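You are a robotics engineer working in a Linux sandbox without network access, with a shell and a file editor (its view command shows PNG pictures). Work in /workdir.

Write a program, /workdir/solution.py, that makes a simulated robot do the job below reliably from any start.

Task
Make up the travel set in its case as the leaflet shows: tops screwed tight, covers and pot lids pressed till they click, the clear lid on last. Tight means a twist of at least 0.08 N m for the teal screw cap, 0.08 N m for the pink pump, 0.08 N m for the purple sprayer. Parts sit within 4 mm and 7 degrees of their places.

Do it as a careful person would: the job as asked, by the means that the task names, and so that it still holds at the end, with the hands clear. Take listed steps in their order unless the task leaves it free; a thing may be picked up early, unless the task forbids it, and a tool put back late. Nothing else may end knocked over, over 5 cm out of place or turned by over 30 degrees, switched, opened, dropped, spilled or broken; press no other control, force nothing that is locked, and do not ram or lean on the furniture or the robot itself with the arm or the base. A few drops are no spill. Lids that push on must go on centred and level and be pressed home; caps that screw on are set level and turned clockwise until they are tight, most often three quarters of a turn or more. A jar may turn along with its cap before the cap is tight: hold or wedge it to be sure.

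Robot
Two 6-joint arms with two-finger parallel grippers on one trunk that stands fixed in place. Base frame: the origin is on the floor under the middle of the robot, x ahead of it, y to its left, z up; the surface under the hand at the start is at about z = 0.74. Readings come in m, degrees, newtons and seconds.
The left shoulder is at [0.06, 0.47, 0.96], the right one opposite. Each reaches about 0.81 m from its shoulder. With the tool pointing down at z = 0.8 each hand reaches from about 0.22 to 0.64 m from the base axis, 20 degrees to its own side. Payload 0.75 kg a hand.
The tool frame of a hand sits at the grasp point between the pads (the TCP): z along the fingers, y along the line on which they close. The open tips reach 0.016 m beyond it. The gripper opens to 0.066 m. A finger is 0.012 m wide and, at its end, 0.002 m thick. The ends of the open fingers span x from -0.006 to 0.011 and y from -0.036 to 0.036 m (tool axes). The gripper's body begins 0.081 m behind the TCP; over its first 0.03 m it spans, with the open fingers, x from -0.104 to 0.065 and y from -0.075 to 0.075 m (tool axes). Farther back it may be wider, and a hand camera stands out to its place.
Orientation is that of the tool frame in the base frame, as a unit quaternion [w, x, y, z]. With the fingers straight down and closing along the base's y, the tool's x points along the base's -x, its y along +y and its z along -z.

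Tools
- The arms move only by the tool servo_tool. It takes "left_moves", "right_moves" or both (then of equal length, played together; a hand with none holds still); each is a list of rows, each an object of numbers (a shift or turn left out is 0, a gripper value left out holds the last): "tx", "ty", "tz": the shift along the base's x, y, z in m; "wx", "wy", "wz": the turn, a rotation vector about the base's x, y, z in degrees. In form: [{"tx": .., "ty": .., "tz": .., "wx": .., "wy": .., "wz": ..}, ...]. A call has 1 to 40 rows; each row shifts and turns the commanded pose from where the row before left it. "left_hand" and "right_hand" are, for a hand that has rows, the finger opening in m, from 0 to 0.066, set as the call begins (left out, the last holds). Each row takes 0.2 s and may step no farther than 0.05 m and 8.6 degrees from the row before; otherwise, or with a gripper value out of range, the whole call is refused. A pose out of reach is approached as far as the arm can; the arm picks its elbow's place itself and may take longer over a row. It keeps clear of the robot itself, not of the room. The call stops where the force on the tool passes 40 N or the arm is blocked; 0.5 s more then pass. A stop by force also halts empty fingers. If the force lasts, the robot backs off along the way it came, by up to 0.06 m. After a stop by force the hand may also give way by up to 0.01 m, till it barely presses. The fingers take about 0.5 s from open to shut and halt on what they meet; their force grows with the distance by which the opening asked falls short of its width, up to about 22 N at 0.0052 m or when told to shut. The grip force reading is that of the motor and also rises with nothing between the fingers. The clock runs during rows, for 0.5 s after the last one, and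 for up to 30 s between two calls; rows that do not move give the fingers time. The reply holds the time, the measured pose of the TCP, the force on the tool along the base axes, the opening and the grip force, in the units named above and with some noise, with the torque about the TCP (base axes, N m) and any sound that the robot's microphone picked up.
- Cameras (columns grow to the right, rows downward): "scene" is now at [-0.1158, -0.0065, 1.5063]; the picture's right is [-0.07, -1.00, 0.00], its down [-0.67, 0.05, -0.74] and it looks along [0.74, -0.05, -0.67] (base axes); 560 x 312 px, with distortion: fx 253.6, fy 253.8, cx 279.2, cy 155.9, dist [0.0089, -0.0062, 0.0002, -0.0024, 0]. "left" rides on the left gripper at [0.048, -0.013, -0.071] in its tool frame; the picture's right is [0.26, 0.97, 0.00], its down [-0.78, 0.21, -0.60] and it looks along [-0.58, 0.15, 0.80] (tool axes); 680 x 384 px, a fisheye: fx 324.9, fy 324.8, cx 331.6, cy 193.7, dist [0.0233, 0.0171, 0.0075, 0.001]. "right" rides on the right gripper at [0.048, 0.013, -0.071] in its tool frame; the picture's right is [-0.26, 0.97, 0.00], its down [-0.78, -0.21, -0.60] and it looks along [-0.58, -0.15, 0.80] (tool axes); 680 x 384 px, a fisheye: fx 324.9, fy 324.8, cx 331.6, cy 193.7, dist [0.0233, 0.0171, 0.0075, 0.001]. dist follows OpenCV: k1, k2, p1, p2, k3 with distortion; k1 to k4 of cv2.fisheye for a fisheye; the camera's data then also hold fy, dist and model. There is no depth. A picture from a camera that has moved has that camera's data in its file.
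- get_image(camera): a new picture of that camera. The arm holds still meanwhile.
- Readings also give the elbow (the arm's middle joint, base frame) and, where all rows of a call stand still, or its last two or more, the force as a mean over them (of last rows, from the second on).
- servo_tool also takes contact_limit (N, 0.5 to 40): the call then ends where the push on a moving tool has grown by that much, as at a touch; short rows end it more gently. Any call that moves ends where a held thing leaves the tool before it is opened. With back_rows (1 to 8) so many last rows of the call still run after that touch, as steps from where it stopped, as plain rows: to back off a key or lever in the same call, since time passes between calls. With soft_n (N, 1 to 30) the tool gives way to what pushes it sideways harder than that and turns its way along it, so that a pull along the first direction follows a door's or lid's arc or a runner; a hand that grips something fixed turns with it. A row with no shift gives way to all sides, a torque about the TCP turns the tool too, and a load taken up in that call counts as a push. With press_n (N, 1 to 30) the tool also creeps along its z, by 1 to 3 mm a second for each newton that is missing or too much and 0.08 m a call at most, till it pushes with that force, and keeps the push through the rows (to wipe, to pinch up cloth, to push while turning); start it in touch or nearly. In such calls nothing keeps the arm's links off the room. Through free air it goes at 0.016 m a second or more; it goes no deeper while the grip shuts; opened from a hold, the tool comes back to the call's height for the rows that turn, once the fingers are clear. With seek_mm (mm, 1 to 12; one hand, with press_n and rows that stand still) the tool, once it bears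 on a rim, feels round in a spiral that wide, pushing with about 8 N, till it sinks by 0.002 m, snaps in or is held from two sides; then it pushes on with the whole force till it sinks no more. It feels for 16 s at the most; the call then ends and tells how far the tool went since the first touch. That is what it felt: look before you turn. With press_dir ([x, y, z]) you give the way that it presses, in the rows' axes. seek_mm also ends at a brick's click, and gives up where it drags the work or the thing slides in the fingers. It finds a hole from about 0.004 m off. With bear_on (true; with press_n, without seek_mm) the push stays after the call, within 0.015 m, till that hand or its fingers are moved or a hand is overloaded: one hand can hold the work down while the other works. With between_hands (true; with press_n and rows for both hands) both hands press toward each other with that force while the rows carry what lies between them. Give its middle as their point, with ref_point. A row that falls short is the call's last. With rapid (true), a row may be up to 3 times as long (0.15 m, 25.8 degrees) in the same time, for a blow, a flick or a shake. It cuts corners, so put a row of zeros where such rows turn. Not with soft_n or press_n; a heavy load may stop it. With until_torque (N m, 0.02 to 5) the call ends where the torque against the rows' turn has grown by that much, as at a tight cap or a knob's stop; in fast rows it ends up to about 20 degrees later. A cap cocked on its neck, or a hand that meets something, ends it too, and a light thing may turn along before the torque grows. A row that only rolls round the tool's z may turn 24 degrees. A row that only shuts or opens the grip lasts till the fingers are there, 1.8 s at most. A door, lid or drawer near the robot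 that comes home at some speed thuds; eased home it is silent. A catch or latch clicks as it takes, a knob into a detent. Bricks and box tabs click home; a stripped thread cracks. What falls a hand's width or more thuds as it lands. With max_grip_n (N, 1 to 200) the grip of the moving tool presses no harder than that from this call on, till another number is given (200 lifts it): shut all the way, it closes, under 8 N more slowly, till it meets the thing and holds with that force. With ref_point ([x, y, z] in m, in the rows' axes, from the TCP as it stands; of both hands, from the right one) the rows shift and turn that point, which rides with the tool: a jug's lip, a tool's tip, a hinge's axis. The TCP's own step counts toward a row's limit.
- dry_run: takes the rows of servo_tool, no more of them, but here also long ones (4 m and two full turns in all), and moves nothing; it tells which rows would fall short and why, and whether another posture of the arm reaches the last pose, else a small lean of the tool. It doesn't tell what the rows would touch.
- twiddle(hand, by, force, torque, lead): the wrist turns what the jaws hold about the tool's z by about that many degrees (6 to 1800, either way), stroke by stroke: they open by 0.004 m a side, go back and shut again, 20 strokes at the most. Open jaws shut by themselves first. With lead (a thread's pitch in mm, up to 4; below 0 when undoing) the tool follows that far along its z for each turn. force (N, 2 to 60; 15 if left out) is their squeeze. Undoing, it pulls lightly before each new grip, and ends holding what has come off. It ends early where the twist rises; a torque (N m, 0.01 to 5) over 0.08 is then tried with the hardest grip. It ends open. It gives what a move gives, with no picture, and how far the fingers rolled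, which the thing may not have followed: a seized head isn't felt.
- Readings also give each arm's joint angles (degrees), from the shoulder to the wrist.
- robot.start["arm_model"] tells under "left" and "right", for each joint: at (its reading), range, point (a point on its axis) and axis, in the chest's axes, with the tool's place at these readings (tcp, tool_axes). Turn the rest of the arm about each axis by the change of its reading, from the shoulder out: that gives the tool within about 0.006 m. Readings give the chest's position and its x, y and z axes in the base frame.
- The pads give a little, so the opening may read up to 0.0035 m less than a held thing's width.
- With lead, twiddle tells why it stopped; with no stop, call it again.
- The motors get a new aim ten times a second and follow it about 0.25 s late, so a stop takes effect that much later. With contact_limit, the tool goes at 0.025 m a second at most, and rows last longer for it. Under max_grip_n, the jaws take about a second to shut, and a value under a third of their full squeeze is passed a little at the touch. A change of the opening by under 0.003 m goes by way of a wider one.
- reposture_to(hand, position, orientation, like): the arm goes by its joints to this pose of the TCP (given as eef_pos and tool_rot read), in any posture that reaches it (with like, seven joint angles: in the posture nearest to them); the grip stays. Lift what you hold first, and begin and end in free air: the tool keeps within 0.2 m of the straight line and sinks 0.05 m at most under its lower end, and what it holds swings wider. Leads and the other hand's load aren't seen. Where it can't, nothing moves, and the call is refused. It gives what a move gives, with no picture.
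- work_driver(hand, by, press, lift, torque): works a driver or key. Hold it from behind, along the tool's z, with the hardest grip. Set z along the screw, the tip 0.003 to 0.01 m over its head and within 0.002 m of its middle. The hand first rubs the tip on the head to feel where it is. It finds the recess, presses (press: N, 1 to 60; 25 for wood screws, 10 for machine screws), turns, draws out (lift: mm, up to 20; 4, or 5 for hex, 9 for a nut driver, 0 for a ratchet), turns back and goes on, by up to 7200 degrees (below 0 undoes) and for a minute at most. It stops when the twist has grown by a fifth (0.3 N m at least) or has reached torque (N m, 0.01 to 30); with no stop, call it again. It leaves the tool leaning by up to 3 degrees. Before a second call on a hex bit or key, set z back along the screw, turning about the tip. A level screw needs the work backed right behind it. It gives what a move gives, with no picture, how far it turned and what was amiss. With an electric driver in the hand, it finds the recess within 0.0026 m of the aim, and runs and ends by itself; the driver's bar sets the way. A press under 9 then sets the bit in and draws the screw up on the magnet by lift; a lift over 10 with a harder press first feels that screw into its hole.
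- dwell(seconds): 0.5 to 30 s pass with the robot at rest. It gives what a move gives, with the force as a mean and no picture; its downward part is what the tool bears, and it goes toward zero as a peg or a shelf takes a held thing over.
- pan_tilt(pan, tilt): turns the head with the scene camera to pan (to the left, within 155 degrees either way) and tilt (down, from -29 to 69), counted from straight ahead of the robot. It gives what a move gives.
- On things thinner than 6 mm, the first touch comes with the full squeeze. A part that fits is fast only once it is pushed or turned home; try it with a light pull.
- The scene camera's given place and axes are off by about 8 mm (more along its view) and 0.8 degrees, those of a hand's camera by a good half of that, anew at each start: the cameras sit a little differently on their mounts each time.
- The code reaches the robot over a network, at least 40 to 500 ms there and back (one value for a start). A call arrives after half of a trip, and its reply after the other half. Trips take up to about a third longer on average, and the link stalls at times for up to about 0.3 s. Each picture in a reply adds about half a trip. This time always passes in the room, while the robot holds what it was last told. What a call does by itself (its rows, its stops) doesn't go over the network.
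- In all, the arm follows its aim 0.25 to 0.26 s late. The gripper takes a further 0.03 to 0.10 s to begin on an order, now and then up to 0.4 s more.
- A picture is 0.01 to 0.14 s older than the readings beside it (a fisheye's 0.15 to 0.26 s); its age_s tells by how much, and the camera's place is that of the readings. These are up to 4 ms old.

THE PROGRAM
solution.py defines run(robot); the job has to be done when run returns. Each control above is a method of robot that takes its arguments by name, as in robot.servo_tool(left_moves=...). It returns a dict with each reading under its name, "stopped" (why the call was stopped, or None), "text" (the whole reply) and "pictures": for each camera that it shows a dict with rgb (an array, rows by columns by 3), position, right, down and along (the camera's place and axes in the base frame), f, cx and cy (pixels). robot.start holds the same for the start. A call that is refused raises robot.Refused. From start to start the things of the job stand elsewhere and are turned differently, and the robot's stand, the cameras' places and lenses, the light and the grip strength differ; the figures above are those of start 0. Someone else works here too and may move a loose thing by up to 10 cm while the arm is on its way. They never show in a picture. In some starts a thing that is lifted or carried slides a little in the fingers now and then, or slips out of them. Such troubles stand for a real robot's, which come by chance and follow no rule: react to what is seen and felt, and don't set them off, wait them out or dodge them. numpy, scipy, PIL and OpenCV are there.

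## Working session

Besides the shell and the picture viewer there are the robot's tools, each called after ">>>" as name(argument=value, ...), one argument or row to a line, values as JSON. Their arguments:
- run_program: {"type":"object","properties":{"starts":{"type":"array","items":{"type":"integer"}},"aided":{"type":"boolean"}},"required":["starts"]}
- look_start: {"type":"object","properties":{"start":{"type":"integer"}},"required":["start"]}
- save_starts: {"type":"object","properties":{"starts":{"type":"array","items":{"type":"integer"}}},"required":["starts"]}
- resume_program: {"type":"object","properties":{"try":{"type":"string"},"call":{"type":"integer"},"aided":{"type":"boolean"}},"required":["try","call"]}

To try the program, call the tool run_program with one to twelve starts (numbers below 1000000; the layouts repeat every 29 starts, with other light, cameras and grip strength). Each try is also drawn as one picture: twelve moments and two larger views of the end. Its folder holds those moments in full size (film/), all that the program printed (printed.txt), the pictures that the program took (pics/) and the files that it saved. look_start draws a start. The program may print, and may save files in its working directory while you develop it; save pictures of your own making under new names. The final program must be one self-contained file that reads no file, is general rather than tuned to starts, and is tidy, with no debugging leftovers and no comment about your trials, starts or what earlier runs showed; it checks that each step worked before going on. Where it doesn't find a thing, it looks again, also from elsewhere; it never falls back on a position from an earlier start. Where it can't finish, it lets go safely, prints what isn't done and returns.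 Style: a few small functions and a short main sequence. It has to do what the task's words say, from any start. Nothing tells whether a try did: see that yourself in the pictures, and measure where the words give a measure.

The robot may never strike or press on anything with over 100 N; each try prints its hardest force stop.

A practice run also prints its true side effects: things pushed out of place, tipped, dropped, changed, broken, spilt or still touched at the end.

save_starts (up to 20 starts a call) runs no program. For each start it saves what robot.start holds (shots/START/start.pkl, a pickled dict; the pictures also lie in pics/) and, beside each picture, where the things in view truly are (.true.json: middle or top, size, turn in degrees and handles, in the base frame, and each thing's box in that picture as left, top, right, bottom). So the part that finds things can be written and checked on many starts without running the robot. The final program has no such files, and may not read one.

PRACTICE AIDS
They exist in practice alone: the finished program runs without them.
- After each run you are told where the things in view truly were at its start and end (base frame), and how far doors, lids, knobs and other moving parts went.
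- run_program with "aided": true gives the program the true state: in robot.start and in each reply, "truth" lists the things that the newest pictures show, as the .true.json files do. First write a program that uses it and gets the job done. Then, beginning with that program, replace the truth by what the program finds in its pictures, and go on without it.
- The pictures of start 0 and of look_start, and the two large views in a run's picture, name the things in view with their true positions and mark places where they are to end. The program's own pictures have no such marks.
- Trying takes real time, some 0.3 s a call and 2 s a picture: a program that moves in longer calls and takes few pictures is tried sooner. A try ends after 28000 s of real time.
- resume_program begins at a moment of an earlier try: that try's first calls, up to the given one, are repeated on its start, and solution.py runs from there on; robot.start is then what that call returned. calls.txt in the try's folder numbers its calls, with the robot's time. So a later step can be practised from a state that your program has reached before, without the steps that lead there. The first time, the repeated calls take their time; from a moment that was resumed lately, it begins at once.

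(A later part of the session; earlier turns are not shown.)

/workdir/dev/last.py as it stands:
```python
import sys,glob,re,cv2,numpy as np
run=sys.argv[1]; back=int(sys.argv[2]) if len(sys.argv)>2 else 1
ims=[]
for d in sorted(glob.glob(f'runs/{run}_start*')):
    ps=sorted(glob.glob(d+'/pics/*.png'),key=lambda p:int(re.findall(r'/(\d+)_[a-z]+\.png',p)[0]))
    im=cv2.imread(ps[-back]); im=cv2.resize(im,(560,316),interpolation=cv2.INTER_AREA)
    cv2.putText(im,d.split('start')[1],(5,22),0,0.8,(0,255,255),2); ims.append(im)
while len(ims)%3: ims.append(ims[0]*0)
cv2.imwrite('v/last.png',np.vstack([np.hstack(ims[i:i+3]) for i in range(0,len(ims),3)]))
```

>>> run_program(
  starts=[1016,1018,1020,1023,1025,1028,1030,1033,1035,1037,1039,1042],
  aided=false,
)

```text
start 1016: the program ran to its end; ended at 1499 s after 954 calls; force stops 0; side effects: none; picture: runs/063_start1016/film.png
truly, at the start (base frame, m): teal travel bottle middle [0.312, 0.193, 0.79], turned -43.0 degrees; pink travel bottle middle [0.332, 0.396, 0.79], turned -73.0 degrees; purple travel bottle middle [0.694, 0.281, 0.757], turned 7.0 degrees; yellow travel pot middle [0.378, -0.203, 0.768], turned 96.0 degrees; green travel pot middle [0.327, 0.273, 0.768], turned -18.0 degrees; clear case lid middle [0.447, 0.435, 0.814], turned -101.0 degrees; teal screw cap middle [0.318, 0.126, 0.757], turned 96.0 degrees; pink pump middle [0.653, -0.12, 0.752], turned 36.0 degrees; purple sprayer middle [0.642, -0.22, 0.758], turned -155.0 degrees; purple sprayer cover middle [0.438, -0.109, 0.762], turned -176.0 degrees; yellow pot lid middle [0.344, 0.03, 0.756], turned 173.0 degrees; green pot lid middle [0.455, -0.378, 0.752], turned -100.0 degrees; travel case middle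 [0.495, 0.018, 0.764], turned -90.0 degrees; brown felt board middle [0.455, 0.018, 0.771], turned -90.0 degrees
truly, at the end (base frame, m): teal travel bottle middle [0.521, 0.074, 0.796], turned -92.0 degrees; pink travel bottle middle [0.52, 0.019, 0.796], turned -91.0 degrees; purple travel bottle middle [0.52, -0.038, 0.796], turned -92.0 degrees; yellow travel pot middle [0.465, 0.05, 0.786], turned 36.0 degrees; green travel pot middle [0.465, -0.013, 0.786], turned -30.0 degrees; clear case lid middle [0.495, 0.018, 0.832], turned 90.0 degrees; teal screw cap middle [0.521, 0.074, 0.832], turned 154.0 degrees; pink pump middle [0.52, 0.019, 0.82], turned -149.0 degrees; purple sprayer middle [0.52, -0.038, 0.82], turned 9.0 degrees; pink pump cover middle [0.52, 0.019, 0.855], turned -121.0 degrees; purple sprayer cover middle [0.52, -0.038, 0.855], turned 136.0 degrees; yellow pot lid middle [0.465, 0.05, 0.805], turned -167.0 degrees; green pot lid middle [0.465, -0.013, 0.805], turned 19.0 degrees
truly, parts that move: pedal bin lid turns from 0 (shut) to 94 (open) degrees: -0 at the start, -0 to -0 on the way, -0 at the end
The travel set is made up.

start 1018: the program ran to its end; ended at 1227 s after 910 calls; force stops 0; side effects: none; picture: runs/063_start1018/film.png
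truly, at the start (base frame, m): teal travel bottle middle [0.413, 0.334, 0.79], turned -165.0 degrees; pink travel bottle middle [0.471, 0.388, 0.79], turned -118.0 degrees; purple travel bottle middle [0.493, 0.146, 0.79], turned 79.0 degrees; yellow travel pot middle [0.517, -0.131, 0.768], turned -139.0 degrees; green travel pot middle [0.368, -0.068, 0.768], turned 177.0 degrees; clear case lid middle [0.585, 0.338, 0.814], turned 92.0 degrees; teal screw cap middle [0.434, 0.151, 0.757], turned 130.0 degrees; pink pump middle [0.383, -0.294, 0.76], turned 8.0 degrees; purple sprayer middle [0.305, -0.297, 0.76], turned 179.0 degrees; pink pump cover middle [0.338, 0.033, 0.762], turned 109.0 degrees; purple sprayer cover middle [0.324, -0.141, 0.762], turned -94.0 degrees; yellow pot lid middle [0.372, -0.22, 0.756], turned -95.0 degrees; green pot lid middle [0.377, 0.149, 0.756], turned 35.0 degrees; brown felt board middle [0.455, 0.018, 0.771], turned -90.0 degrees; travel case middle [0.495, 0.018, 0.764], turned -90.0 degrees
truly, at the end (base frame, m): teal travel bottle middle [0.516, 0.073, 0.796], turned -89.0 degrees; pink travel bottle middle [0.517, 0.017, 0.796], turned -89.0 degrees; purple travel bottle middle [0.52, -0.039, 0.796], turned -89.0 degrees; yellow travel pot middle [0.461, 0.046, 0.786], turned -103.0 degrees; green travel pot middle [0.463, -0.016, 0.786], turned 157.0 degrees; clear case lid middle [0.491, 0.016, 0.832], turned 92.0 degrees; teal screw cap middle [0.516, 0.073, 0.832], turned -153.0 degrees; pink pump middle [0.517, 0.017, 0.82], turned 168.0 degrees; purple sprayer middle [0.52, -0.039, 0.82], turned 179.0 degrees; pink pump cover middle [0.517, 0.017, 0.855], turned 94.0 degrees; purple sprayer cover middle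 [0.52, -0.039, 0.855], turned -68.0 degrees; yellow pot lid middle [0.461, 0.046, 0.805], turned -145.0 degrees; green pot lid middle [0.463, -0.016, 0.805], turned 107.0 degrees
The travel set is made up.

start 1020: the program ran to its end; ended at 1302 s after 882 calls; force stops 0; side effects: none; picture: runs/063_start1020/film.png
truly, at the start (base frame, m): teal travel bottle middle [0.531, 0.146, 0.79], turned -91.0 degrees; pink travel bottle middle [0.311, 0.336, 0.79], turned 175.0 degrees; purple travel bottle middle [0.358, 0.433, 0.782], turned 7.0 degrees; yellow travel pot middle [0.572, 0.226, 0.768], turned 162.0 degrees; green travel pot middle [0.393, 0.295, 0.768], turned -72.0 degrees; clear case lid middle [0.521, 0.372, 0.816], turned -69.0 degrees; teal screw cap middle [0.399, -0.032, 0.757], turned 151.0 degrees; pink pump middle [0.328, -0.118, 0.76], turned 130.0 degrees; purple sprayer middle [0.596, -0.044, 0.76], turned 40.0 degrees; pink pump cover middle [0.31, -0.281, 0.762], turned 171.0 degrees; purple sprayer cover middle [0.434, -0.238, 0.762], turned 13.0 degrees; yellow pot lid middle [0.554, -0.354, 0.756], turned -85.0 degrees; green pot lid middle [0.309, -0.051, 0.756], turned 63.0 degrees; brown felt board middle [0.455, 0.018, 0.771], turned -90.0 degrees; travel case middle [0.495, 0.018, 0.764], turned -90.0 degrees; travel set leaflet middle [0.766, -0.078, 0.873], turned -90.0 degrees
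truly, at the end (base frame, m): teal travel bottle middle [0.524, 0.072, 0.796], turned -95.0 degrees; pink travel bottle middle [0.52, 0.016, 0.796], turned -94.0 degrees; purple travel bottle middle [0.517, -0.04, 0.796], turned -95.0 degrees; yellow travel pot middle [0.466, 0.052, 0.786], turned 74.0 degrees; green travel pot middle [0.463, -0.012, 0.786], turned -108.0 degrees; clear case lid middle [0.493, 0.019, 0.832], turned -94.0 degrees; teal screw cap middle [0.524, 0.072, 0.832], turned 121.0 degrees; pink pump middle [0.52, 0.016, 0.82], turned -177.0 degrees; purple sprayer middle [0.517, -0.04, 0.82], turned 78.0 degrees; pink pump cover middle [0.52, 0.016, 0.855], turned -72.0 degrees; purple sprayer cover middle [0.517, -0.04, 0.855], turned 87.0 degrees; yellow pot lid middle [0.466, 0.052, 0.805], turned -105.0 degrees; green pot lid middle [0.463, -0.012, 0.805], turned -22.0 degrees
truly, parts that move: pedal bin lid turns from 0 (shut) to 94 (open) degrees: -0 at the start, -0 to -0 on the way, -0 at the end
The travel set is made up.

start 1023: the program ran to its end; ended at 1427 s after 964 calls; force stops 0; side effects: none; picture: runs/063_start1023/film.png
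truly, at the start (base frame, m): teal travel bottle middle [0.408, 0.312, 0.79], turned 11.0 degrees; pink travel bottle middle [0.363, 0.03, 0.79], turned 101.0 degrees; purple travel bottle middle [0.5, 0.454, 0.757], turned -102.0 degrees; yellow travel pot middle [0.594, 0.148, 0.768], turned -91.0 degrees; green travel pot middle [0.311, -0.101, 0.768], turned 1.0 degrees; clear case lid middle [0.525, 0.273, 0.816], turned -90.0 degrees; teal screw cap middle [0.507, -0.193, 0.757], turned 161.0 degrees; pink pump middle [0.635, -0.034, 0.753], turned -160.0 degrees; purple sprayer middle [0.388, -0.168, 0.76], turned 29.0 degrees; pink pump cover middle [0.275, -0.012, 0.753], turned -87.0 degrees; purple sprayer cover middle [0.332, -0.308, 0.762], turned -49.0 degrees; yellow pot lid middle [0.505, -0.264, 0.756], turned -132.0 degrees; green pot lid middle [0.614, -0.183, 0.755], turned -76.0 degrees; travel case middle [0.495, 0.018, 0.764], turned -90.0 degrees; brown felt board middle [0.455, 0.018, 0.771], turned -90.0 degrees; travel set leaflet middle [0.755, 0.138, 0.873], turned -92.0 degrees
truly, at the end (base frame, m): teal travel bottle middle [0.521, 0.073, 0.796], turned -94.0 degrees; pink travel bottle middle [0.519, 0.017, 0.796], turned -94.0 degrees; purple travel bottle middle [0.516, -0.04, 0.796], turned -93.0 degrees; yellow travel pot middle [0.464, 0.05, 0.786], turned -91.0 degrees; green travel pot middle [0.461, -0.013, 0.786], turned 65.0 degrees; clear case lid middle [0.492, 0.019, 0.832], turned -92.0 degrees; teal screw cap middle [0.521, 0.073, 0.832], turned -92.0 degrees; pink pump middle [0.519, 0.017, 0.82], turned -37.0 degrees; purple sprayer middle [0.516, -0.04, 0.82], turned 94.0 degrees; pink pump cover middle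 [0.519, 0.017, 0.855], turned 128.0 degrees; purple sprayer cover middle [0.516, -0.04, 0.855], turned 28.0 degrees; yellow pot lid middle [0.464, 0.05, 0.805], turned -61.0 degrees; green pot lid middle [0.461, -0.013, 0.805], turned -93.0 degrees
truly, parts that move: pedal bin lid turns from 0 (shut) to 94 (open) degrees: -0 at the start, -0 to -0 on the way, -0 at the end
A setback with the pink pump: the pink pump is not where it was.
The travel set is made up.

start 1025: the program ran to its end; ended at 1472 s after 1092 calls; force stops 0; side effects: none; picture: runs/063_start1025/film.png
truly, at the start (base frame, m): teal travel bottle middle [0.431, 0.17, 0.79], turned -78.0 degrees; pink travel bottle middle [0.355, 0.482, 0.782], turned -14.0 degrees; purple travel bottle middle [0.443, 0.223, 0.79], turned -174.0 degrees; yellow travel pot middle [0.541, 0.155, 0.768], turned 136.0 degrees; green travel pot middle [0.305, -0.129, 0.768], turned 1.0 degrees; clear case lid middle [0.511, 0.404, 0.816], turned 77.0 degrees; teal screw cap middle [0.444, -0.402, 0.749], turned -9.0 degrees; pink pump middle [0.605, 0.006, 0.76], turned -167.0 degrees; purple sprayer middle [0.452, -0.188, 0.76], turned -27.0 degrees; pink pump cover middle [0.639, -0.143, 0.753], turned 99.0 degrees; purple sprayer cover middle [0.552, -0.15, 0.762], turned 161.0 degrees; yellow pot lid middle [0.502, -0.308, 0.756], turned 38.0 degrees; green pot lid middle [0.581, -0.37, 0.754], turned 121.0 degrees; travel case middle [0.495, 0.018, 0.764], turned -90.0 degrees; brown felt board middle [0.455, 0.018, 0.771], turned -90.0 degrees
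truly, at the end (base frame, m): teal travel bottle middle [0.526, 0.074, 0.796], turned -92.0 degrees; pink travel bottle middle [0.525, 0.018, 0.796], turned -92.0 degrees; purple travel bottle middle [0.524, -0.038, 0.796], turned -92.0 degrees; yellow travel pot middle [0.47, 0.051, 0.786], turned 168.0 degrees; green travel pot middle [0.469, -0.012, 0.786], turned 45.0 degrees; clear case lid middle [0.499, 0.019, 0.832], turned -91.0 degrees; teal screw cap middle [0.526, 0.074, 0.832], turned 50.0 degrees; pink pump middle [0.525, 0.018, 0.82], turned 97.0 degrees; purple sprayer middle [0.524, -0.038, 0.82], turned -163.0 degrees; pink pump cover middle [0.525, 0.018, 0.855], turned 26.0 degrees; purple sprayer cover middle [0.524, -0.038, 0.855], turned -158.0 degrees; yellow pot lid middle [0.47, 0.051, 0.805], turned 113.0 degrees; green pot lid middle [0.469, -0.012, 0.805], turned -155.0 degrees
truly, parts that move: pedal bin lid turns from 0 (shut) to 94 (open) degrees: -0 at the start, -0 to -0 on the way, -0 at the end
The travel set is made up.

start 1028: the program ran to its end; ended at 1244 s after 882 calls; force stops 0; side effects: none; picture: runs/063_start1028/film.png
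truly, at the start (base frame, m): teal travel bottle middle [0.438, 0.265, 0.79], turned 176.0 degrees; pink travel bottle middle [0.318, 0.446, 0.757], turned -11.0 degrees; purple travel bottle middle [0.321, 0.153, 0.79], turned -61.0 degrees; yellow travel pot middle [0.29, 0.278, 0.766], turned -70.0 degrees; green travel pot middle [0.41, 0.211, 0.768], turned 93.0 degrees; clear case lid middle [0.517, 0.396, 0.816], turned 5.0 degrees; teal screw cap middle [0.315, -0.05, 0.757], turned -60.0 degrees; pink pump middle [0.367, 0.048, 0.76], turned 127.0 degrees; purple sprayer middle [0.519, -0.312, 0.76], turned 149.0 degrees; pink pump cover middle [0.314, -0.31, 0.762], turned -133.0 degrees; purple sprayer cover middle [0.488, -0.388, 0.753], turned -171.0 degrees; yellow pot lid middle [0.441, -0.375, 0.753], turned 105.0 degrees; green pot lid middle [0.358, -0.12, 0.756], turned 54.0 degrees; brown felt board middle [0.455, 0.018, 0.771], turned -90.0 degrees; travel case middle [0.495, 0.018, 0.764], turned -90.0 degrees
truly, at the end (base frame, m): teal travel bottle middle [0.521, 0.073, 0.796], turned -93.0 degrees; pink travel bottle middle [0.52, 0.018, 0.796], turned -91.0 degrees; purple travel bottle middle [0.518, -0.039, 0.796], turned -92.0 degrees; yellow travel pot middle [0.463, 0.05, 0.786], turned 143.0 degrees; green travel pot middle [0.462, -0.014, 0.786], turned 58.0 degrees; clear case lid middle [0.493, 0.017, 0.832], turned -92.0 degrees; teal screw cap middle [0.521, 0.073, 0.832], turned -43.0 degrees; pink pump middle [0.52, 0.018, 0.82], turned 75.0 degrees; purple sprayer middle [0.518, -0.039, 0.82], turned 163.0 degrees; pink pump cover middle [0.52, 0.018, 0.855], turned 166.0 degrees; purple sprayer cover middle [0.518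, -0.039, 0.855], turned -170.0 degrees; yellow pot lid middle [0.463, 0.05, 0.805], turned -138.0 degrees; green pot lid middle [0.462, -0.014, 0.805], turned -25.0 degrees
truly, parts that move: pedal bin lid turns from 0 (shut) to 94 (open) degrees: -0 at the start, -0 to -0 on the way, -0 at the end
The travel set is made up.

start 1030: the program ran to its end; ended at 1606 s after 912 calls; force stops 0; side effects: none; picture: runs/063_start1030/film.png
truly, at the start (base frame, m): teal travel bottle middle [0.321, 0.113, 0.79], turned -29.0 degrees; pink travel bottle middle [0.414, 0.155, 0.79], turned 41.0 degrees; purple travel bottle middle [0.353, 0.03, 0.79], turned 138.0 degrees; yellow travel pot middle [0.423, 0.219, 0.768], turned -105.0 degrees; green travel pot middle [0.51, -0.187, 0.768], turned 177.0 degrees; clear case lid middle [0.505, 0.405, 0.816], turned 110.0 degrees; teal screw cap middle [0.29, -0.247, 0.753], turned -3.0 degrees; pink pump middle [0.717, -0.309, 0.753], turned 17.0 degrees; purple sprayer middle [0.577, -0.34, 0.76], turned 81.0 degrees; pink pump cover middle [0.56, -0.149, 0.762], turned -154.0 degrees; purple sprayer cover middle [0.36, -0.318, 0.762], turned -141.0 degrees; yellow pot lid middle [0.338, -0.383, 0.748], turned 60.0 degrees; green pot lid middle [0.449, -0.333, 0.756], turned -70.0 degrees; travel case middle [0.495, 0.018, 0.764], turned -90.0 degrees; brown felt board middle [0.455, 0.018, 0.771], turned -90.0 degrees
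truly, at the end (base frame, m): teal travel bottle middle [0.523, 0.074, 0.796], turned -94.0 degrees; pink travel bottle middle [0.522, 0.018, 0.796], turned -92.0 degrees; purple travel bottle middle [0.521, -0.038, 0.796], turned -92.0 degrees; yellow travel pot middle [0.466, 0.051, 0.786], turned -134.0 degrees; green travel pot middle [0.466, -0.014, 0.786], turned -132.0 degrees; clear case lid middle [0.494, 0.018, 0.832], turned -91.0 degrees; teal screw cap middle [0.523, 0.074, 0.832], turned -127.0 degrees; pink pump middle [0.522, 0.018, 0.82], turned 161.0 degrees; purple sprayer middle [0.521, -0.038, 0.82], turned 167.0 degrees; pink pump cover middle [0.522, 0.018, 0.855], turned -118.0 degrees; purple sprayer cover middle [0.521, -0.038, 0.855], turned 179.0 degrees; yellow pot lid middle [0.466, 0.051, 0.805], turned 20.0 degrees; green pot lid middle [0.466, -0.014, 0.805], turned -15.0 degrees
A setback with the purple sprayer: the fingers do not get round the purple sprayer.
The travel set is made up.

start 1033: the program ran to its end; ended at 1469 s after 963 calls; force stops 0; side effects: none; picture: runs/063_start1033/film.png
truly, at the start (base frame, m): teal travel bottle middle [0.552, 0.237, 0.79], turned -145.0 degrees; pink travel bottle middle [0.351, 0.262, 0.79], turned 122.0 degrees; purple travel bottle middle [0.333, 0.486, 0.782], turned 98.0 degrees; yellow travel pot middle [0.602, 0.076, 0.768], turned -80.0 degrees; green travel pot middle [0.379, 0.026, 0.768], turned -101.0 degrees; clear case lid middle [0.496, 0.425, 0.816], turned 38.0 degrees; teal screw cap middle [0.628, -0.274, 0.752], turned -99.0 degrees; pink pump middle [0.482, -0.219, 0.76], turned -5.0 degrees; purple sprayer middle [0.305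, -0.05, 0.765], turned 167.0 degrees; pink pump cover middle [0.342, -0.343, 0.753], turned -175.0 degrees; purple sprayer cover middle [0.415, -0.239, 0.762], turned -81.0 degrees; yellow pot lid middle [0.55, -0.319, 0.754], turned 27.0 degrees; green pot lid middle [0.478, -0.328, 0.752], turned -31.0 degrees; travel case middle [0.495, 0.068, 0.764], turned -90.0 degrees; brown felt board middle [0.455, 0.068, 0.771], turned -90.0 degrees; pink t-shirt middle [0.734, -0.456, 0.781], its own corners (two of the hem, then the upper outer ends) [[0.815, -0.46, 0.745], [0.729, -0.479, 0.746], [0.713, -0.374, 0.755], [0.792, -0.515, 0.75]], the middle of its top edge [0.639, -0.403, 0.746], 16% lying open
truly, at the end (base frame, m): teal travel bottle middle [0.524, 0.122, 0.796], turned -90.0 degrees; pink travel bottle middle [0.524, 0.066, 0.796], turned -92.0 degrees; purple travel bottle middle [0.522, 0.01, 0.796], turned -92.0 degrees; yellow travel pot middle [0.467, 0.099, 0.786], turned 18.0 degrees; green travel pot middle [0.467, 0.036, 0.786], turned -89.0 degrees; clear case lid middle [0.496, 0.067, 0.832], turned -91.0 degrees; teal screw cap middle [0.524, 0.122, 0.832], turned -105.0 degrees; pink pump middle [0.524, 0.066, 0.82], turned 100.0 degrees; purple sprayer middle [0.522, 0.01, 0.82], turned 82.0 degrees; pink pump cover middle [0.524, 0.066, 0.855], turned -30.0 degrees; purple sprayer cover middle [0.522, 0.01, 0.855], turned -134.0 degrees; yellow pot lid middle [0.467, 0.099, 0.805], turned -117.0 degrees; green pot lid middle [0.467, 0.036, 0.805], turned 97.0 degrees
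truly, parts that move: pedal bin lid turns from 0 (shut) to 94 (open) degrees: -0 at the start, -0 to -0 on the way, -0 at the end
A setback with the yellow pot lid: the fingers do not get round the yellow pot lid.
The travel set is made up.

start 1035: the program ran to its end; ended at 1555 s after 1009 calls; force stops 0; side effects: none; picture: runs/063_start1035/film.png
truly, at the start (base frame, m): teal travel bottle middle [0.368, 0.252, 0.79], turned -132.0 degrees; pink travel bottle middle [0.355, 0.389, 0.79], turned -172.0 degrees; purple travel bottle middle [0.364, 0.466, 0.782], turned 159.0 degrees; yellow travel pot middle [0.423, 0.188, 0.768], turned -89.0 degrees; green travel pot middle [0.309, -0.2, 0.768], turned 76.0 degrees; clear case lid middle [0.504, 0.329, 0.816], turned -108.0 degrees; teal screw cap middle [0.306, -0.113, 0.757], turned 47.0 degrees; pink pump middle [0.617, -0.034, 0.758], turned -145.0 degrees; purple sprayer middle [0.32, -0.328, 0.76], turned -31.0 degrees; pink pump cover middle [0.628, -0.211, 0.753], turned 94.0 degrees; purple sprayer cover middle [0.541, -0.399, 0.754], turned 124.0 degrees; yellow pot lid middle [0.472, -0.354, 0.756], turned 11.0 degrees; green pot lid middle [0.528, -0.209, 0.756], turned 176.0 degrees; brown felt board middle [0.455, 0.018, 0.771], turned -90.0 degrees; travel case middle [0.495, 0.018, 0.764], turned -90.0 degrees
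truly, at the end (base frame, m): teal travel bottle middle [0.523, 0.073, 0.796], turned -92.0 degrees; pink travel bottle middle [0.522, 0.017, 0.796], turned -93.0 degrees; purple travel bottle middle [0.522, -0.039, 0.796], turned -91.0 degrees; yellow travel pot middle [0.466, 0.049, 0.786], turned -153.0 degrees; green travel pot middle [0.466, -0.013, 0.786], turned 136.0 degrees; clear case lid middle [0.495, 0.018, 0.832], turned -91.0 degrees; teal screw cap middle [0.523, 0.073, 0.832], turned -104.0 degrees; pink pump middle [0.522, 0.017, 0.82], turned -103.0 degrees; purple sprayer middle [0.522, -0.039, 0.82], turned 180.0 degrees; pink pump cover middle [0.522, 0.017, 0.855], turned 134.0 degrees; purple sprayer cover middle [0.522, -0.039, 0.855], turned 92.0 degrees; yellow pot lid middle [0.466, 0.049, 0.805], turned 57.0 degrees; green pot lid middle [0.466, -0.013, 0.805], turned -125.0 degrees
truly, parts that move: pedal bin lid turns from 0 (shut) to 94 (open) degrees: -0 at the start, -0 to -0 on the way, -0 at the end
A setback with the yellow pot: the yellow pot is not where it was.
The travel set is made up.

start 1037: the program ran to its end; ended at 1370 s after 930 calls; force stops 0; side effects: none; picture: runs/063_start1037/film.png
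truly, at the start (base frame, m): teal travel bottle middle [0.383, 0.216, 0.79], turned -176.0 degrees; pink travel bottle middle [0.488, 0.386, 0.79], turned 75.0 degrees; purple travel bottle middle [0.408, 0.351, 0.79], turned -83.0 degrees; yellow travel pot middle [0.428, 0.297, 0.768], turned -5.0 degrees; green travel pot middle [0.307, -0.134, 0.768], turned -63.0 degrees; clear case lid middle [0.568, 0.258, 0.816], turned -88.0 degrees; teal screw cap middle [0.595, -0.026, 0.757], turned 140.0 degrees; pink pump middle [0.65, -0.296, 0.753], turned 27.0 degrees; purple sprayer middle [0.502, -0.181, 0.76], turned -149.0 degrees; pink pump cover middle [0.444, -0.244, 0.762], turned -169.0 degrees; purple sprayer cover middle [0.372, -0.038, 0.762], turned -165.0 degrees; yellow pot lid middle [0.318, -0.327, 0.756], turned -136.0 degrees; green pot lid middle [0.514, -0.359, 0.756], turned -18.0 degrees; brown felt board middle [0.455, 0.018, 0.771], turned -90.0 degrees; travel case middle [0.495, 0.018, 0.764], turned -90.0 degrees
truly, at the end (base frame, m): teal travel bottle middle [0.522, 0.073, 0.796], turned -93.0 degrees; pink travel bottle middle [0.521, 0.018, 0.796], turned -92.0 degrees; purple travel bottle middle [0.519, -0.039, 0.796], turned -93.0 degrees; yellow travel pot middle [0.466, 0.051, 0.786], turned 25.0 degrees; green travel pot middle [0.465, -0.013, 0.786], turned -153.0 degrees; clear case lid middle [0.494, 0.018, 0.832], turned -92.0 degrees; teal screw cap middle [0.522, 0.073, 0.832], turned 50.0 degrees; pink pump middle [0.521, 0.018, 0.82], turned 171.0 degrees; purple sprayer middle [0.519, -0.039, 0.82], turned 177.0 degrees; pink pump cover middle [0.521, 0.018, 0.855], turned -85.0 degrees; purple sprayer cover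 middle [0.519, -0.039, 0.855], turned -109.0 degrees; yellow pot lid middle [0.466, 0.051, 0.805], turned 169.0 degrees; green pot lid middle [0.465, -0.013, 0.805], turned -32.0 degrees
The travel set is made up.

start 1039: the program ran to its end; ended at 1271 s after 852 calls; force stops 0; side effects: none; picture: runs/063_start1039/film.png
truly, at the start (base frame, m): teal travel bottle middle [0.42, 0.364, 0.79], turned 177.0 degrees; pink travel bottle middle [0.345, 0.587, 0.782], turned -3.0 degrees; purple travel bottle middle [0.352, 0.334, 0.79], turned -3.0 degrees; yellow travel pot middle [0.327, 0.246, 0.768], turned -173.0 degrees; green travel pot middle [0.321, -0.127, 0.768], turned 3.0 degrees; clear case lid middle [0.525, 0.423, 0.816], turned -90.0 degrees; teal screw cap middle [0.449, 0.288, 0.757], turned -93.0 degrees; pink pump middle [0.475, -0.076, 0.76], turned -123.0 degrees; purple sprayer middle [0.307, 0.018, 0.76], turned 94.0 degrees; pink pump cover middle [0.438, -0.209, 0.762], turned 0.0 degrees; purple sprayer cover middle [0.47, -0.124, 0.762], turned -161.0 degrees; yellow pot lid middle [0.562, 0.028, 0.756], turned 46.0 degrees; green pot lid middle [0.696, -0.201, 0.748], turned 34.0 degrees; travel case middle [0.495, 0.168, 0.764], turned -90.0 degrees; brown felt board middle [0.455, 0.168, 0.771], turned -90.0 degrees; travel set leaflet middle [0.784, 0.145, 0.873], turned -79.0 degrees
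truly, at the end (base frame, m): teal travel bottle middle [0.521, 0.225, 0.796], turned -93.0 degrees; pink travel bottle middle [0.52, 0.169, 0.796], turned -93.0 degrees; purple travel bottle middle [0.519, 0.113, 0.796], turned -93.0 degrees; green travel pot middle [0.463, 0.138, 0.786], turned 89.0 degrees; clear case lid middle [0.493, 0.168, 0.832], turned -91.0 degrees; teal screw cap middle [0.521, 0.225, 0.832], turned 105.0 degrees; pink pump middle [0.52, 0.169, 0.82], turned 111.0 degrees; purple sprayer middle [0.519, 0.113, 0.82], turned 117.0 degrees; pink pump cover middle [0.52, 0.169, 0.855], turned -80.0 degrees; purple sprayer cover middle [0.519, 0.113, 0.855], turned -133.0 degrees; yellow pot lid middle [0.464, 0.202, 0.805], turned -68.0 degrees; green pot lid middle [0.463, 0.138, 0.805], turned 158.0 degrees
truly, parts that move: pedal bin lid turns from 0 (shut) to 94 (open) degrees: -0 at the start, -0 to -0 on the way, -0 at the end
The travel set is made up.

start 1042: the program ran to its end; ended at 1379 s after 915 calls; force stops 0; side effects: none; picture: runs/063_start1042/film.png
truly, at the start (base frame, m): teal travel bottle middle [0.39, 0.467, 0.782], turned -59.0 degrees; pink travel bottle middle [0.464, 0.483, 0.757], turned 3.0 degrees; purple travel bottle middle [0.411, 0.322, 0.79], turned 115.0 degrees; yellow travel pot middle [0.301, -0.075, 0.768], turned 58.0 degrees; green travel pot middle [0.379, -0.164, 0.768], turned -17.0 degrees; clear case lid middle [0.525, 0.273, 0.816], turned -90.0 degrees; teal screw cap middle [0.603, -0.205, 0.757], turned -50.0 degrees; pink pump middle [0.507, -0.429, 0.757], turned -1.0 degrees; purple sprayer middle [0.297, -0.206, 0.753], turned -104.0 degrees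; pink pump cover middle [0.303, -0.253, 0.762], turned -46.0 degrees; purple sprayer cover middle [0.508, -0.206, 0.762], turned -78.0 degrees; yellow pot lid middle [0.517, -0.149, 0.756], turned -21.0 degrees; green pot lid middle [0.556, -0.349, 0.756], turned 32.0 degrees; travel case middle [0.495, 0.018, 0.764], turned -90.0 degrees; brown felt board middle [0.455, 0.018, 0.771], turned -90.0 degrees
truly, at the end (base frame, m): teal travel bottle middle [0.523, 0.074, 0.796], turned -92.0 degrees; pink travel bottle middle [0.523, 0.019, 0.796], turned -90.0 degrees; purple travel bottle middle [0.523, -0.038, 0.796], turned -92.0 degrees; yellow travel pot middle [0.467, 0.049, 0.786], turned 114.0 degrees; green travel pot middle [0.468, -0.015, 0.786], turned -89.0 degrees; clear case lid middle [0.497, 0.018, 0.832], turned -90.0 degrees; teal screw cap middle [0.523, 0.074, 0.832], turned 97.0 degrees; pink pump middle [0.523, 0.019, 0.82], turned -120.0 degrees; purple sprayer middle [0.523, -0.038, 0.82], turned 98.0 degrees; pink pump cover middle [0.523, 0.019, 0.855], turned -100.0 degrees; purple sprayer cover middle [0.523, -0.038, 0.855], turned 26.0 degrees; yellow pot lid middle [0.467, 0.049, 0.805], turned 23.0 degrees; green pot lid middle [0.468, -0.015, 0.805], turned -2.0 degrees
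truly, parts that move: pedal bin lid turns from 0 (shut) to 94 (open) degrees: -0 at the start, -0 to -0 on the way, -0 at the end
A setback with the pink bottle: the pink bottle is not where it was.
The travel set is made up.
```

```bash
cd /workdir && cmp solution.py dev/backup/clean_b.py && echo same && wc -l solution.py && python -m py_compile solution.py && ls -d runs/063* && python dev/last.py 063 1; grep -n "open(\|pickle\|truth\|np.load\|imread\|imwrite" solution.py
```

```text
same
1930 solution.py
runs/063_start1016
runs/063_start1018
runs/063_start1020
runs/063_start1023
runs/063_start1025
runs/063_start1028
runs/063_start1030
runs/063_start1033
runs/063_start1035
runs/063_start1037
runs/063_start1039
runs/063_start1042
561:    def open(self, opening):
1699:        arm.open(opening)
1825:                arm.open(42)
1851:            arm.open(arm.opening + 12)
1915:                return self.arm.open(OPEN)
```

```bash
cd /workdir && for d in runs/063*; do echo "== $d"; cat $d/printed.txt | tail -n 20; done
```

```text
== runs/063_start1016
The travel set is made up.
== runs/063_start1018
The travel set is made up.
== runs/063_start1020
The travel set is made up.
== runs/063_start1023
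A setback with the pink pump: the pink pump is not where it was.
The travel set is made up.
== runs/063_start1025
The travel set is made up.
== runs/063_start1028
The travel set is made up.
== runs/063_start1030
A setback with the purple sprayer: the fingers do not get round the purple sprayer.
The travel set is made up.
== runs/063_start1033
A setback with the yellow pot lid: the fingers do not get round the yellow pot lid.
The travel set is made up.
== runs/063_start1035
A setback with the yellow pot: the yellow pot is not where it was.
The travel set is made up.
== runs/063_start1037
The travel set is made up.
== runs/063_start1039
The travel set is made up.
== runs/063_start1042
A setback with the pink bottle: the pink bottle is not where it was.
The travel set is made up.
```

View /workdir/v/last.png

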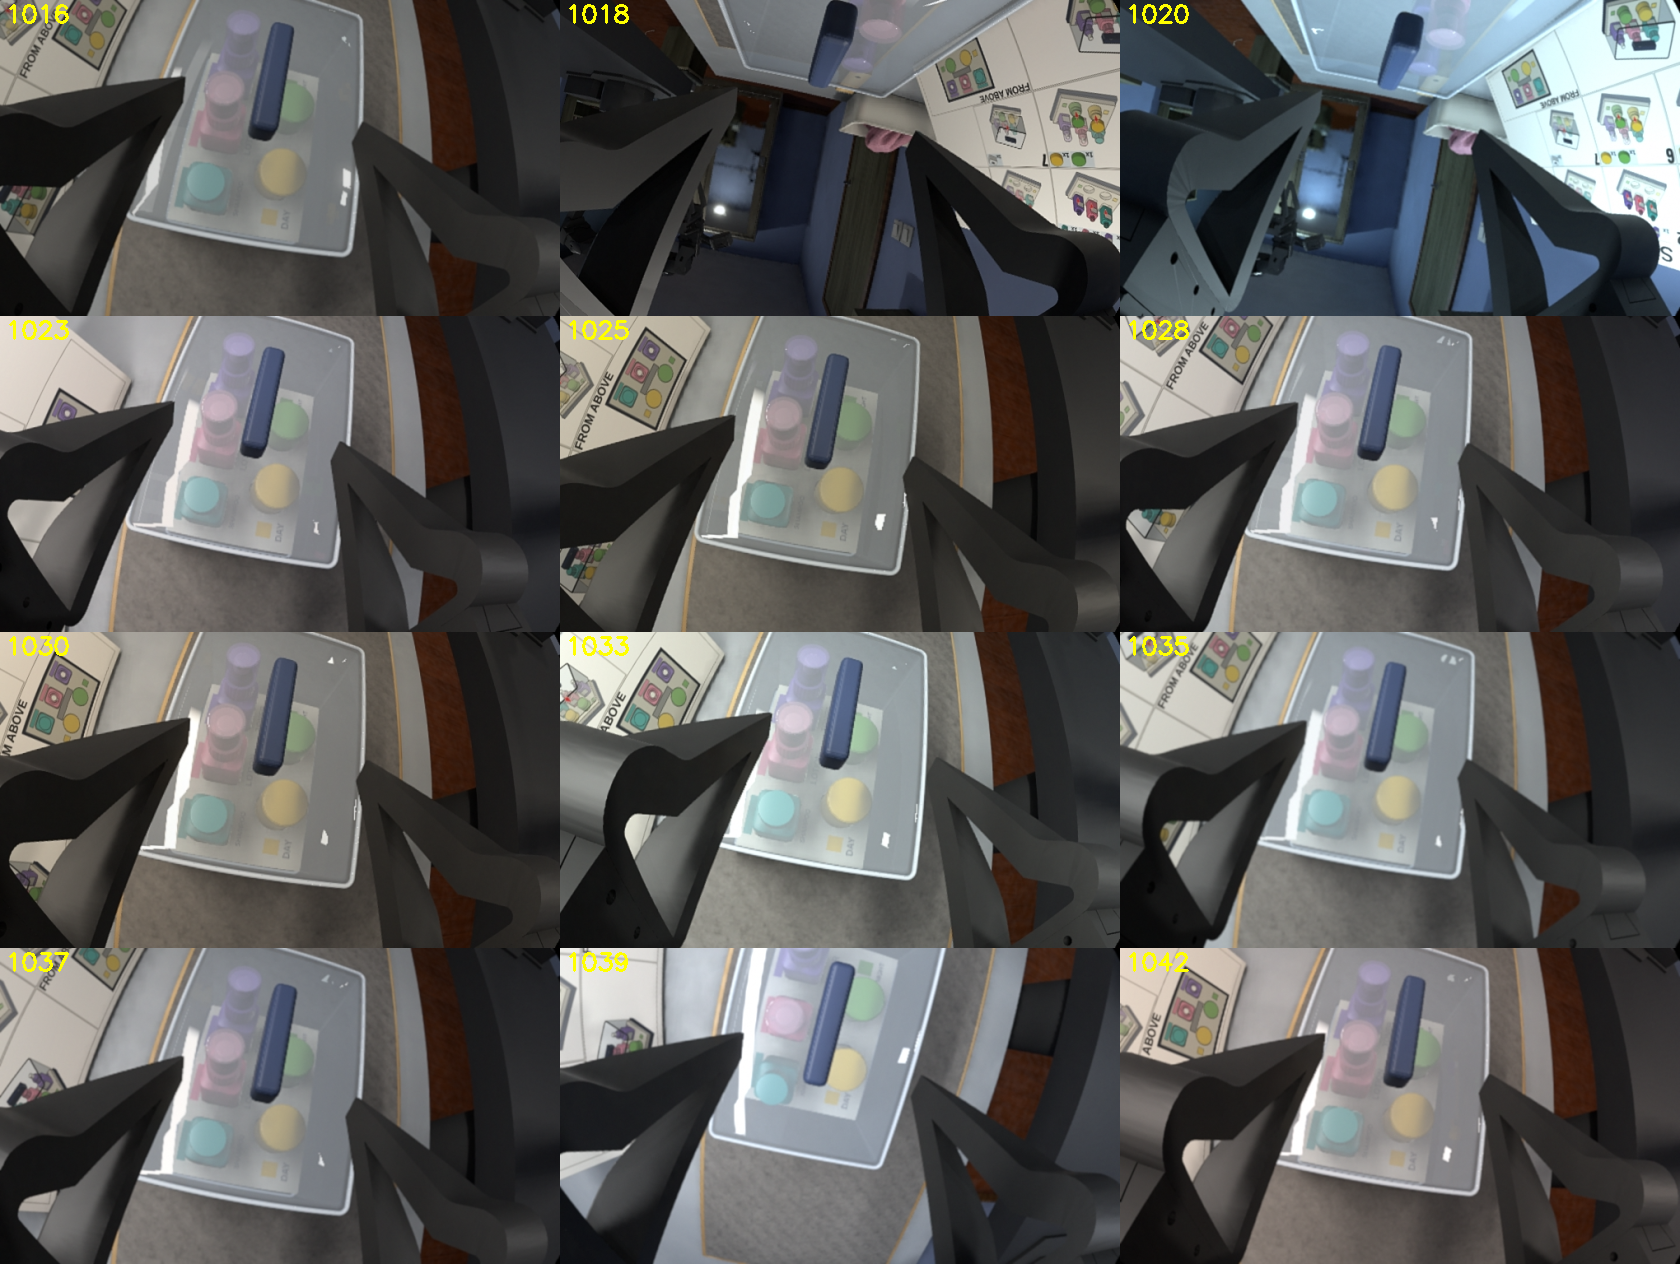

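View /workdir/runs/063_start1018/film.png

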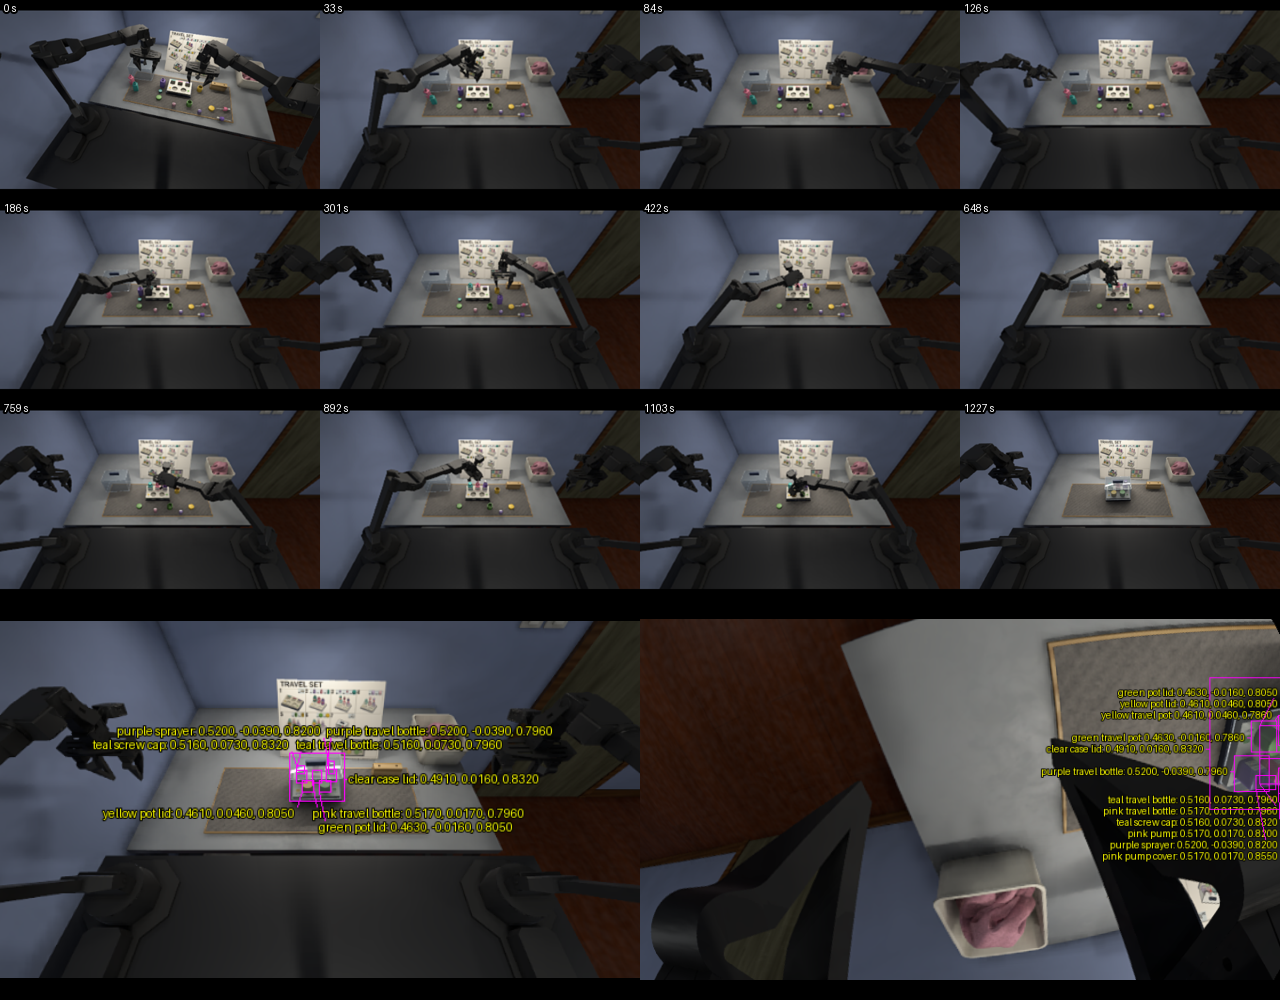

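View /workdir/runs/063_start1020/film.png

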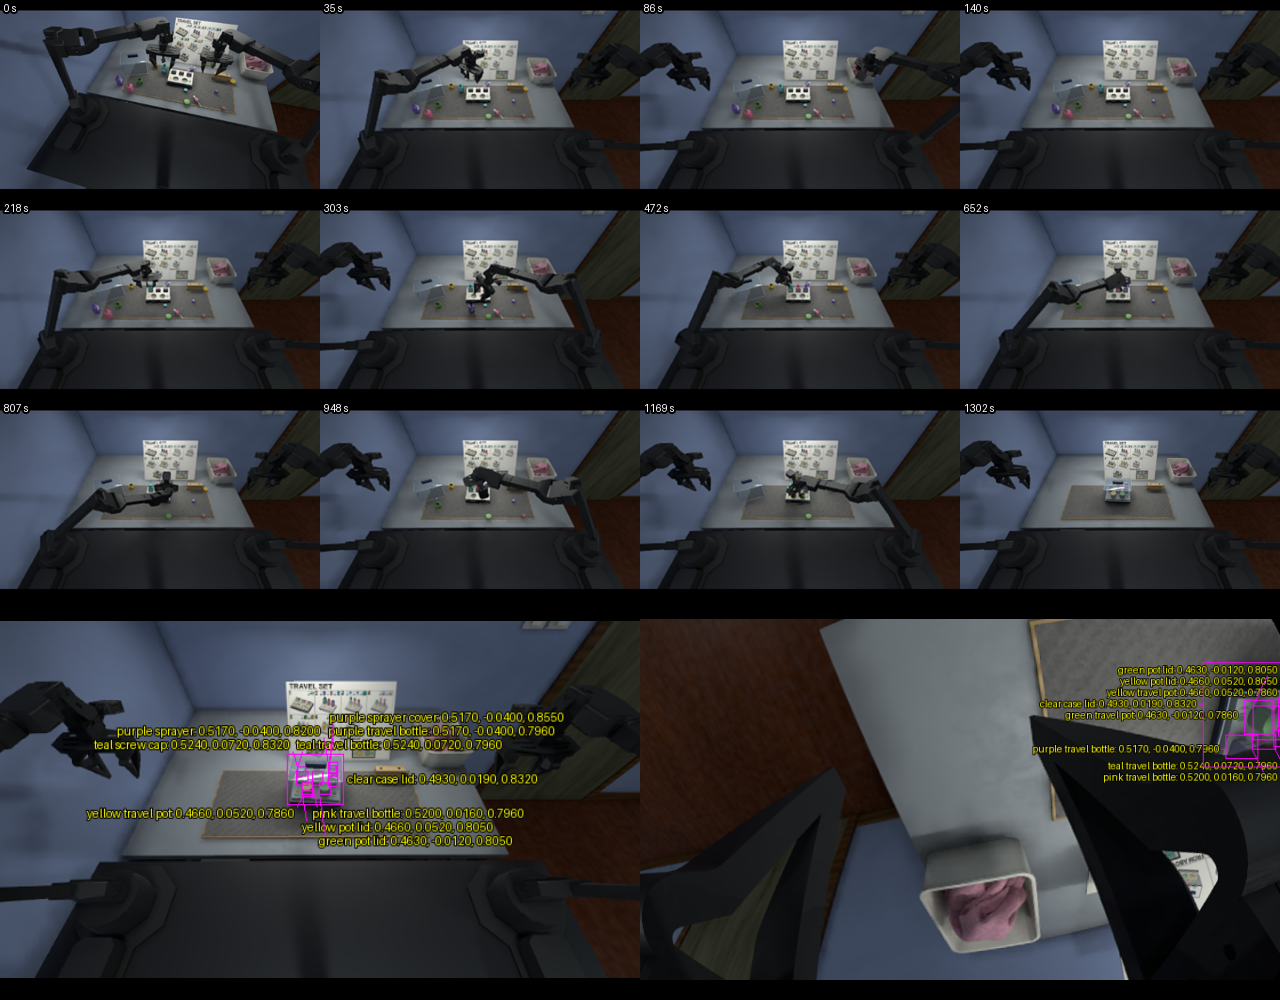

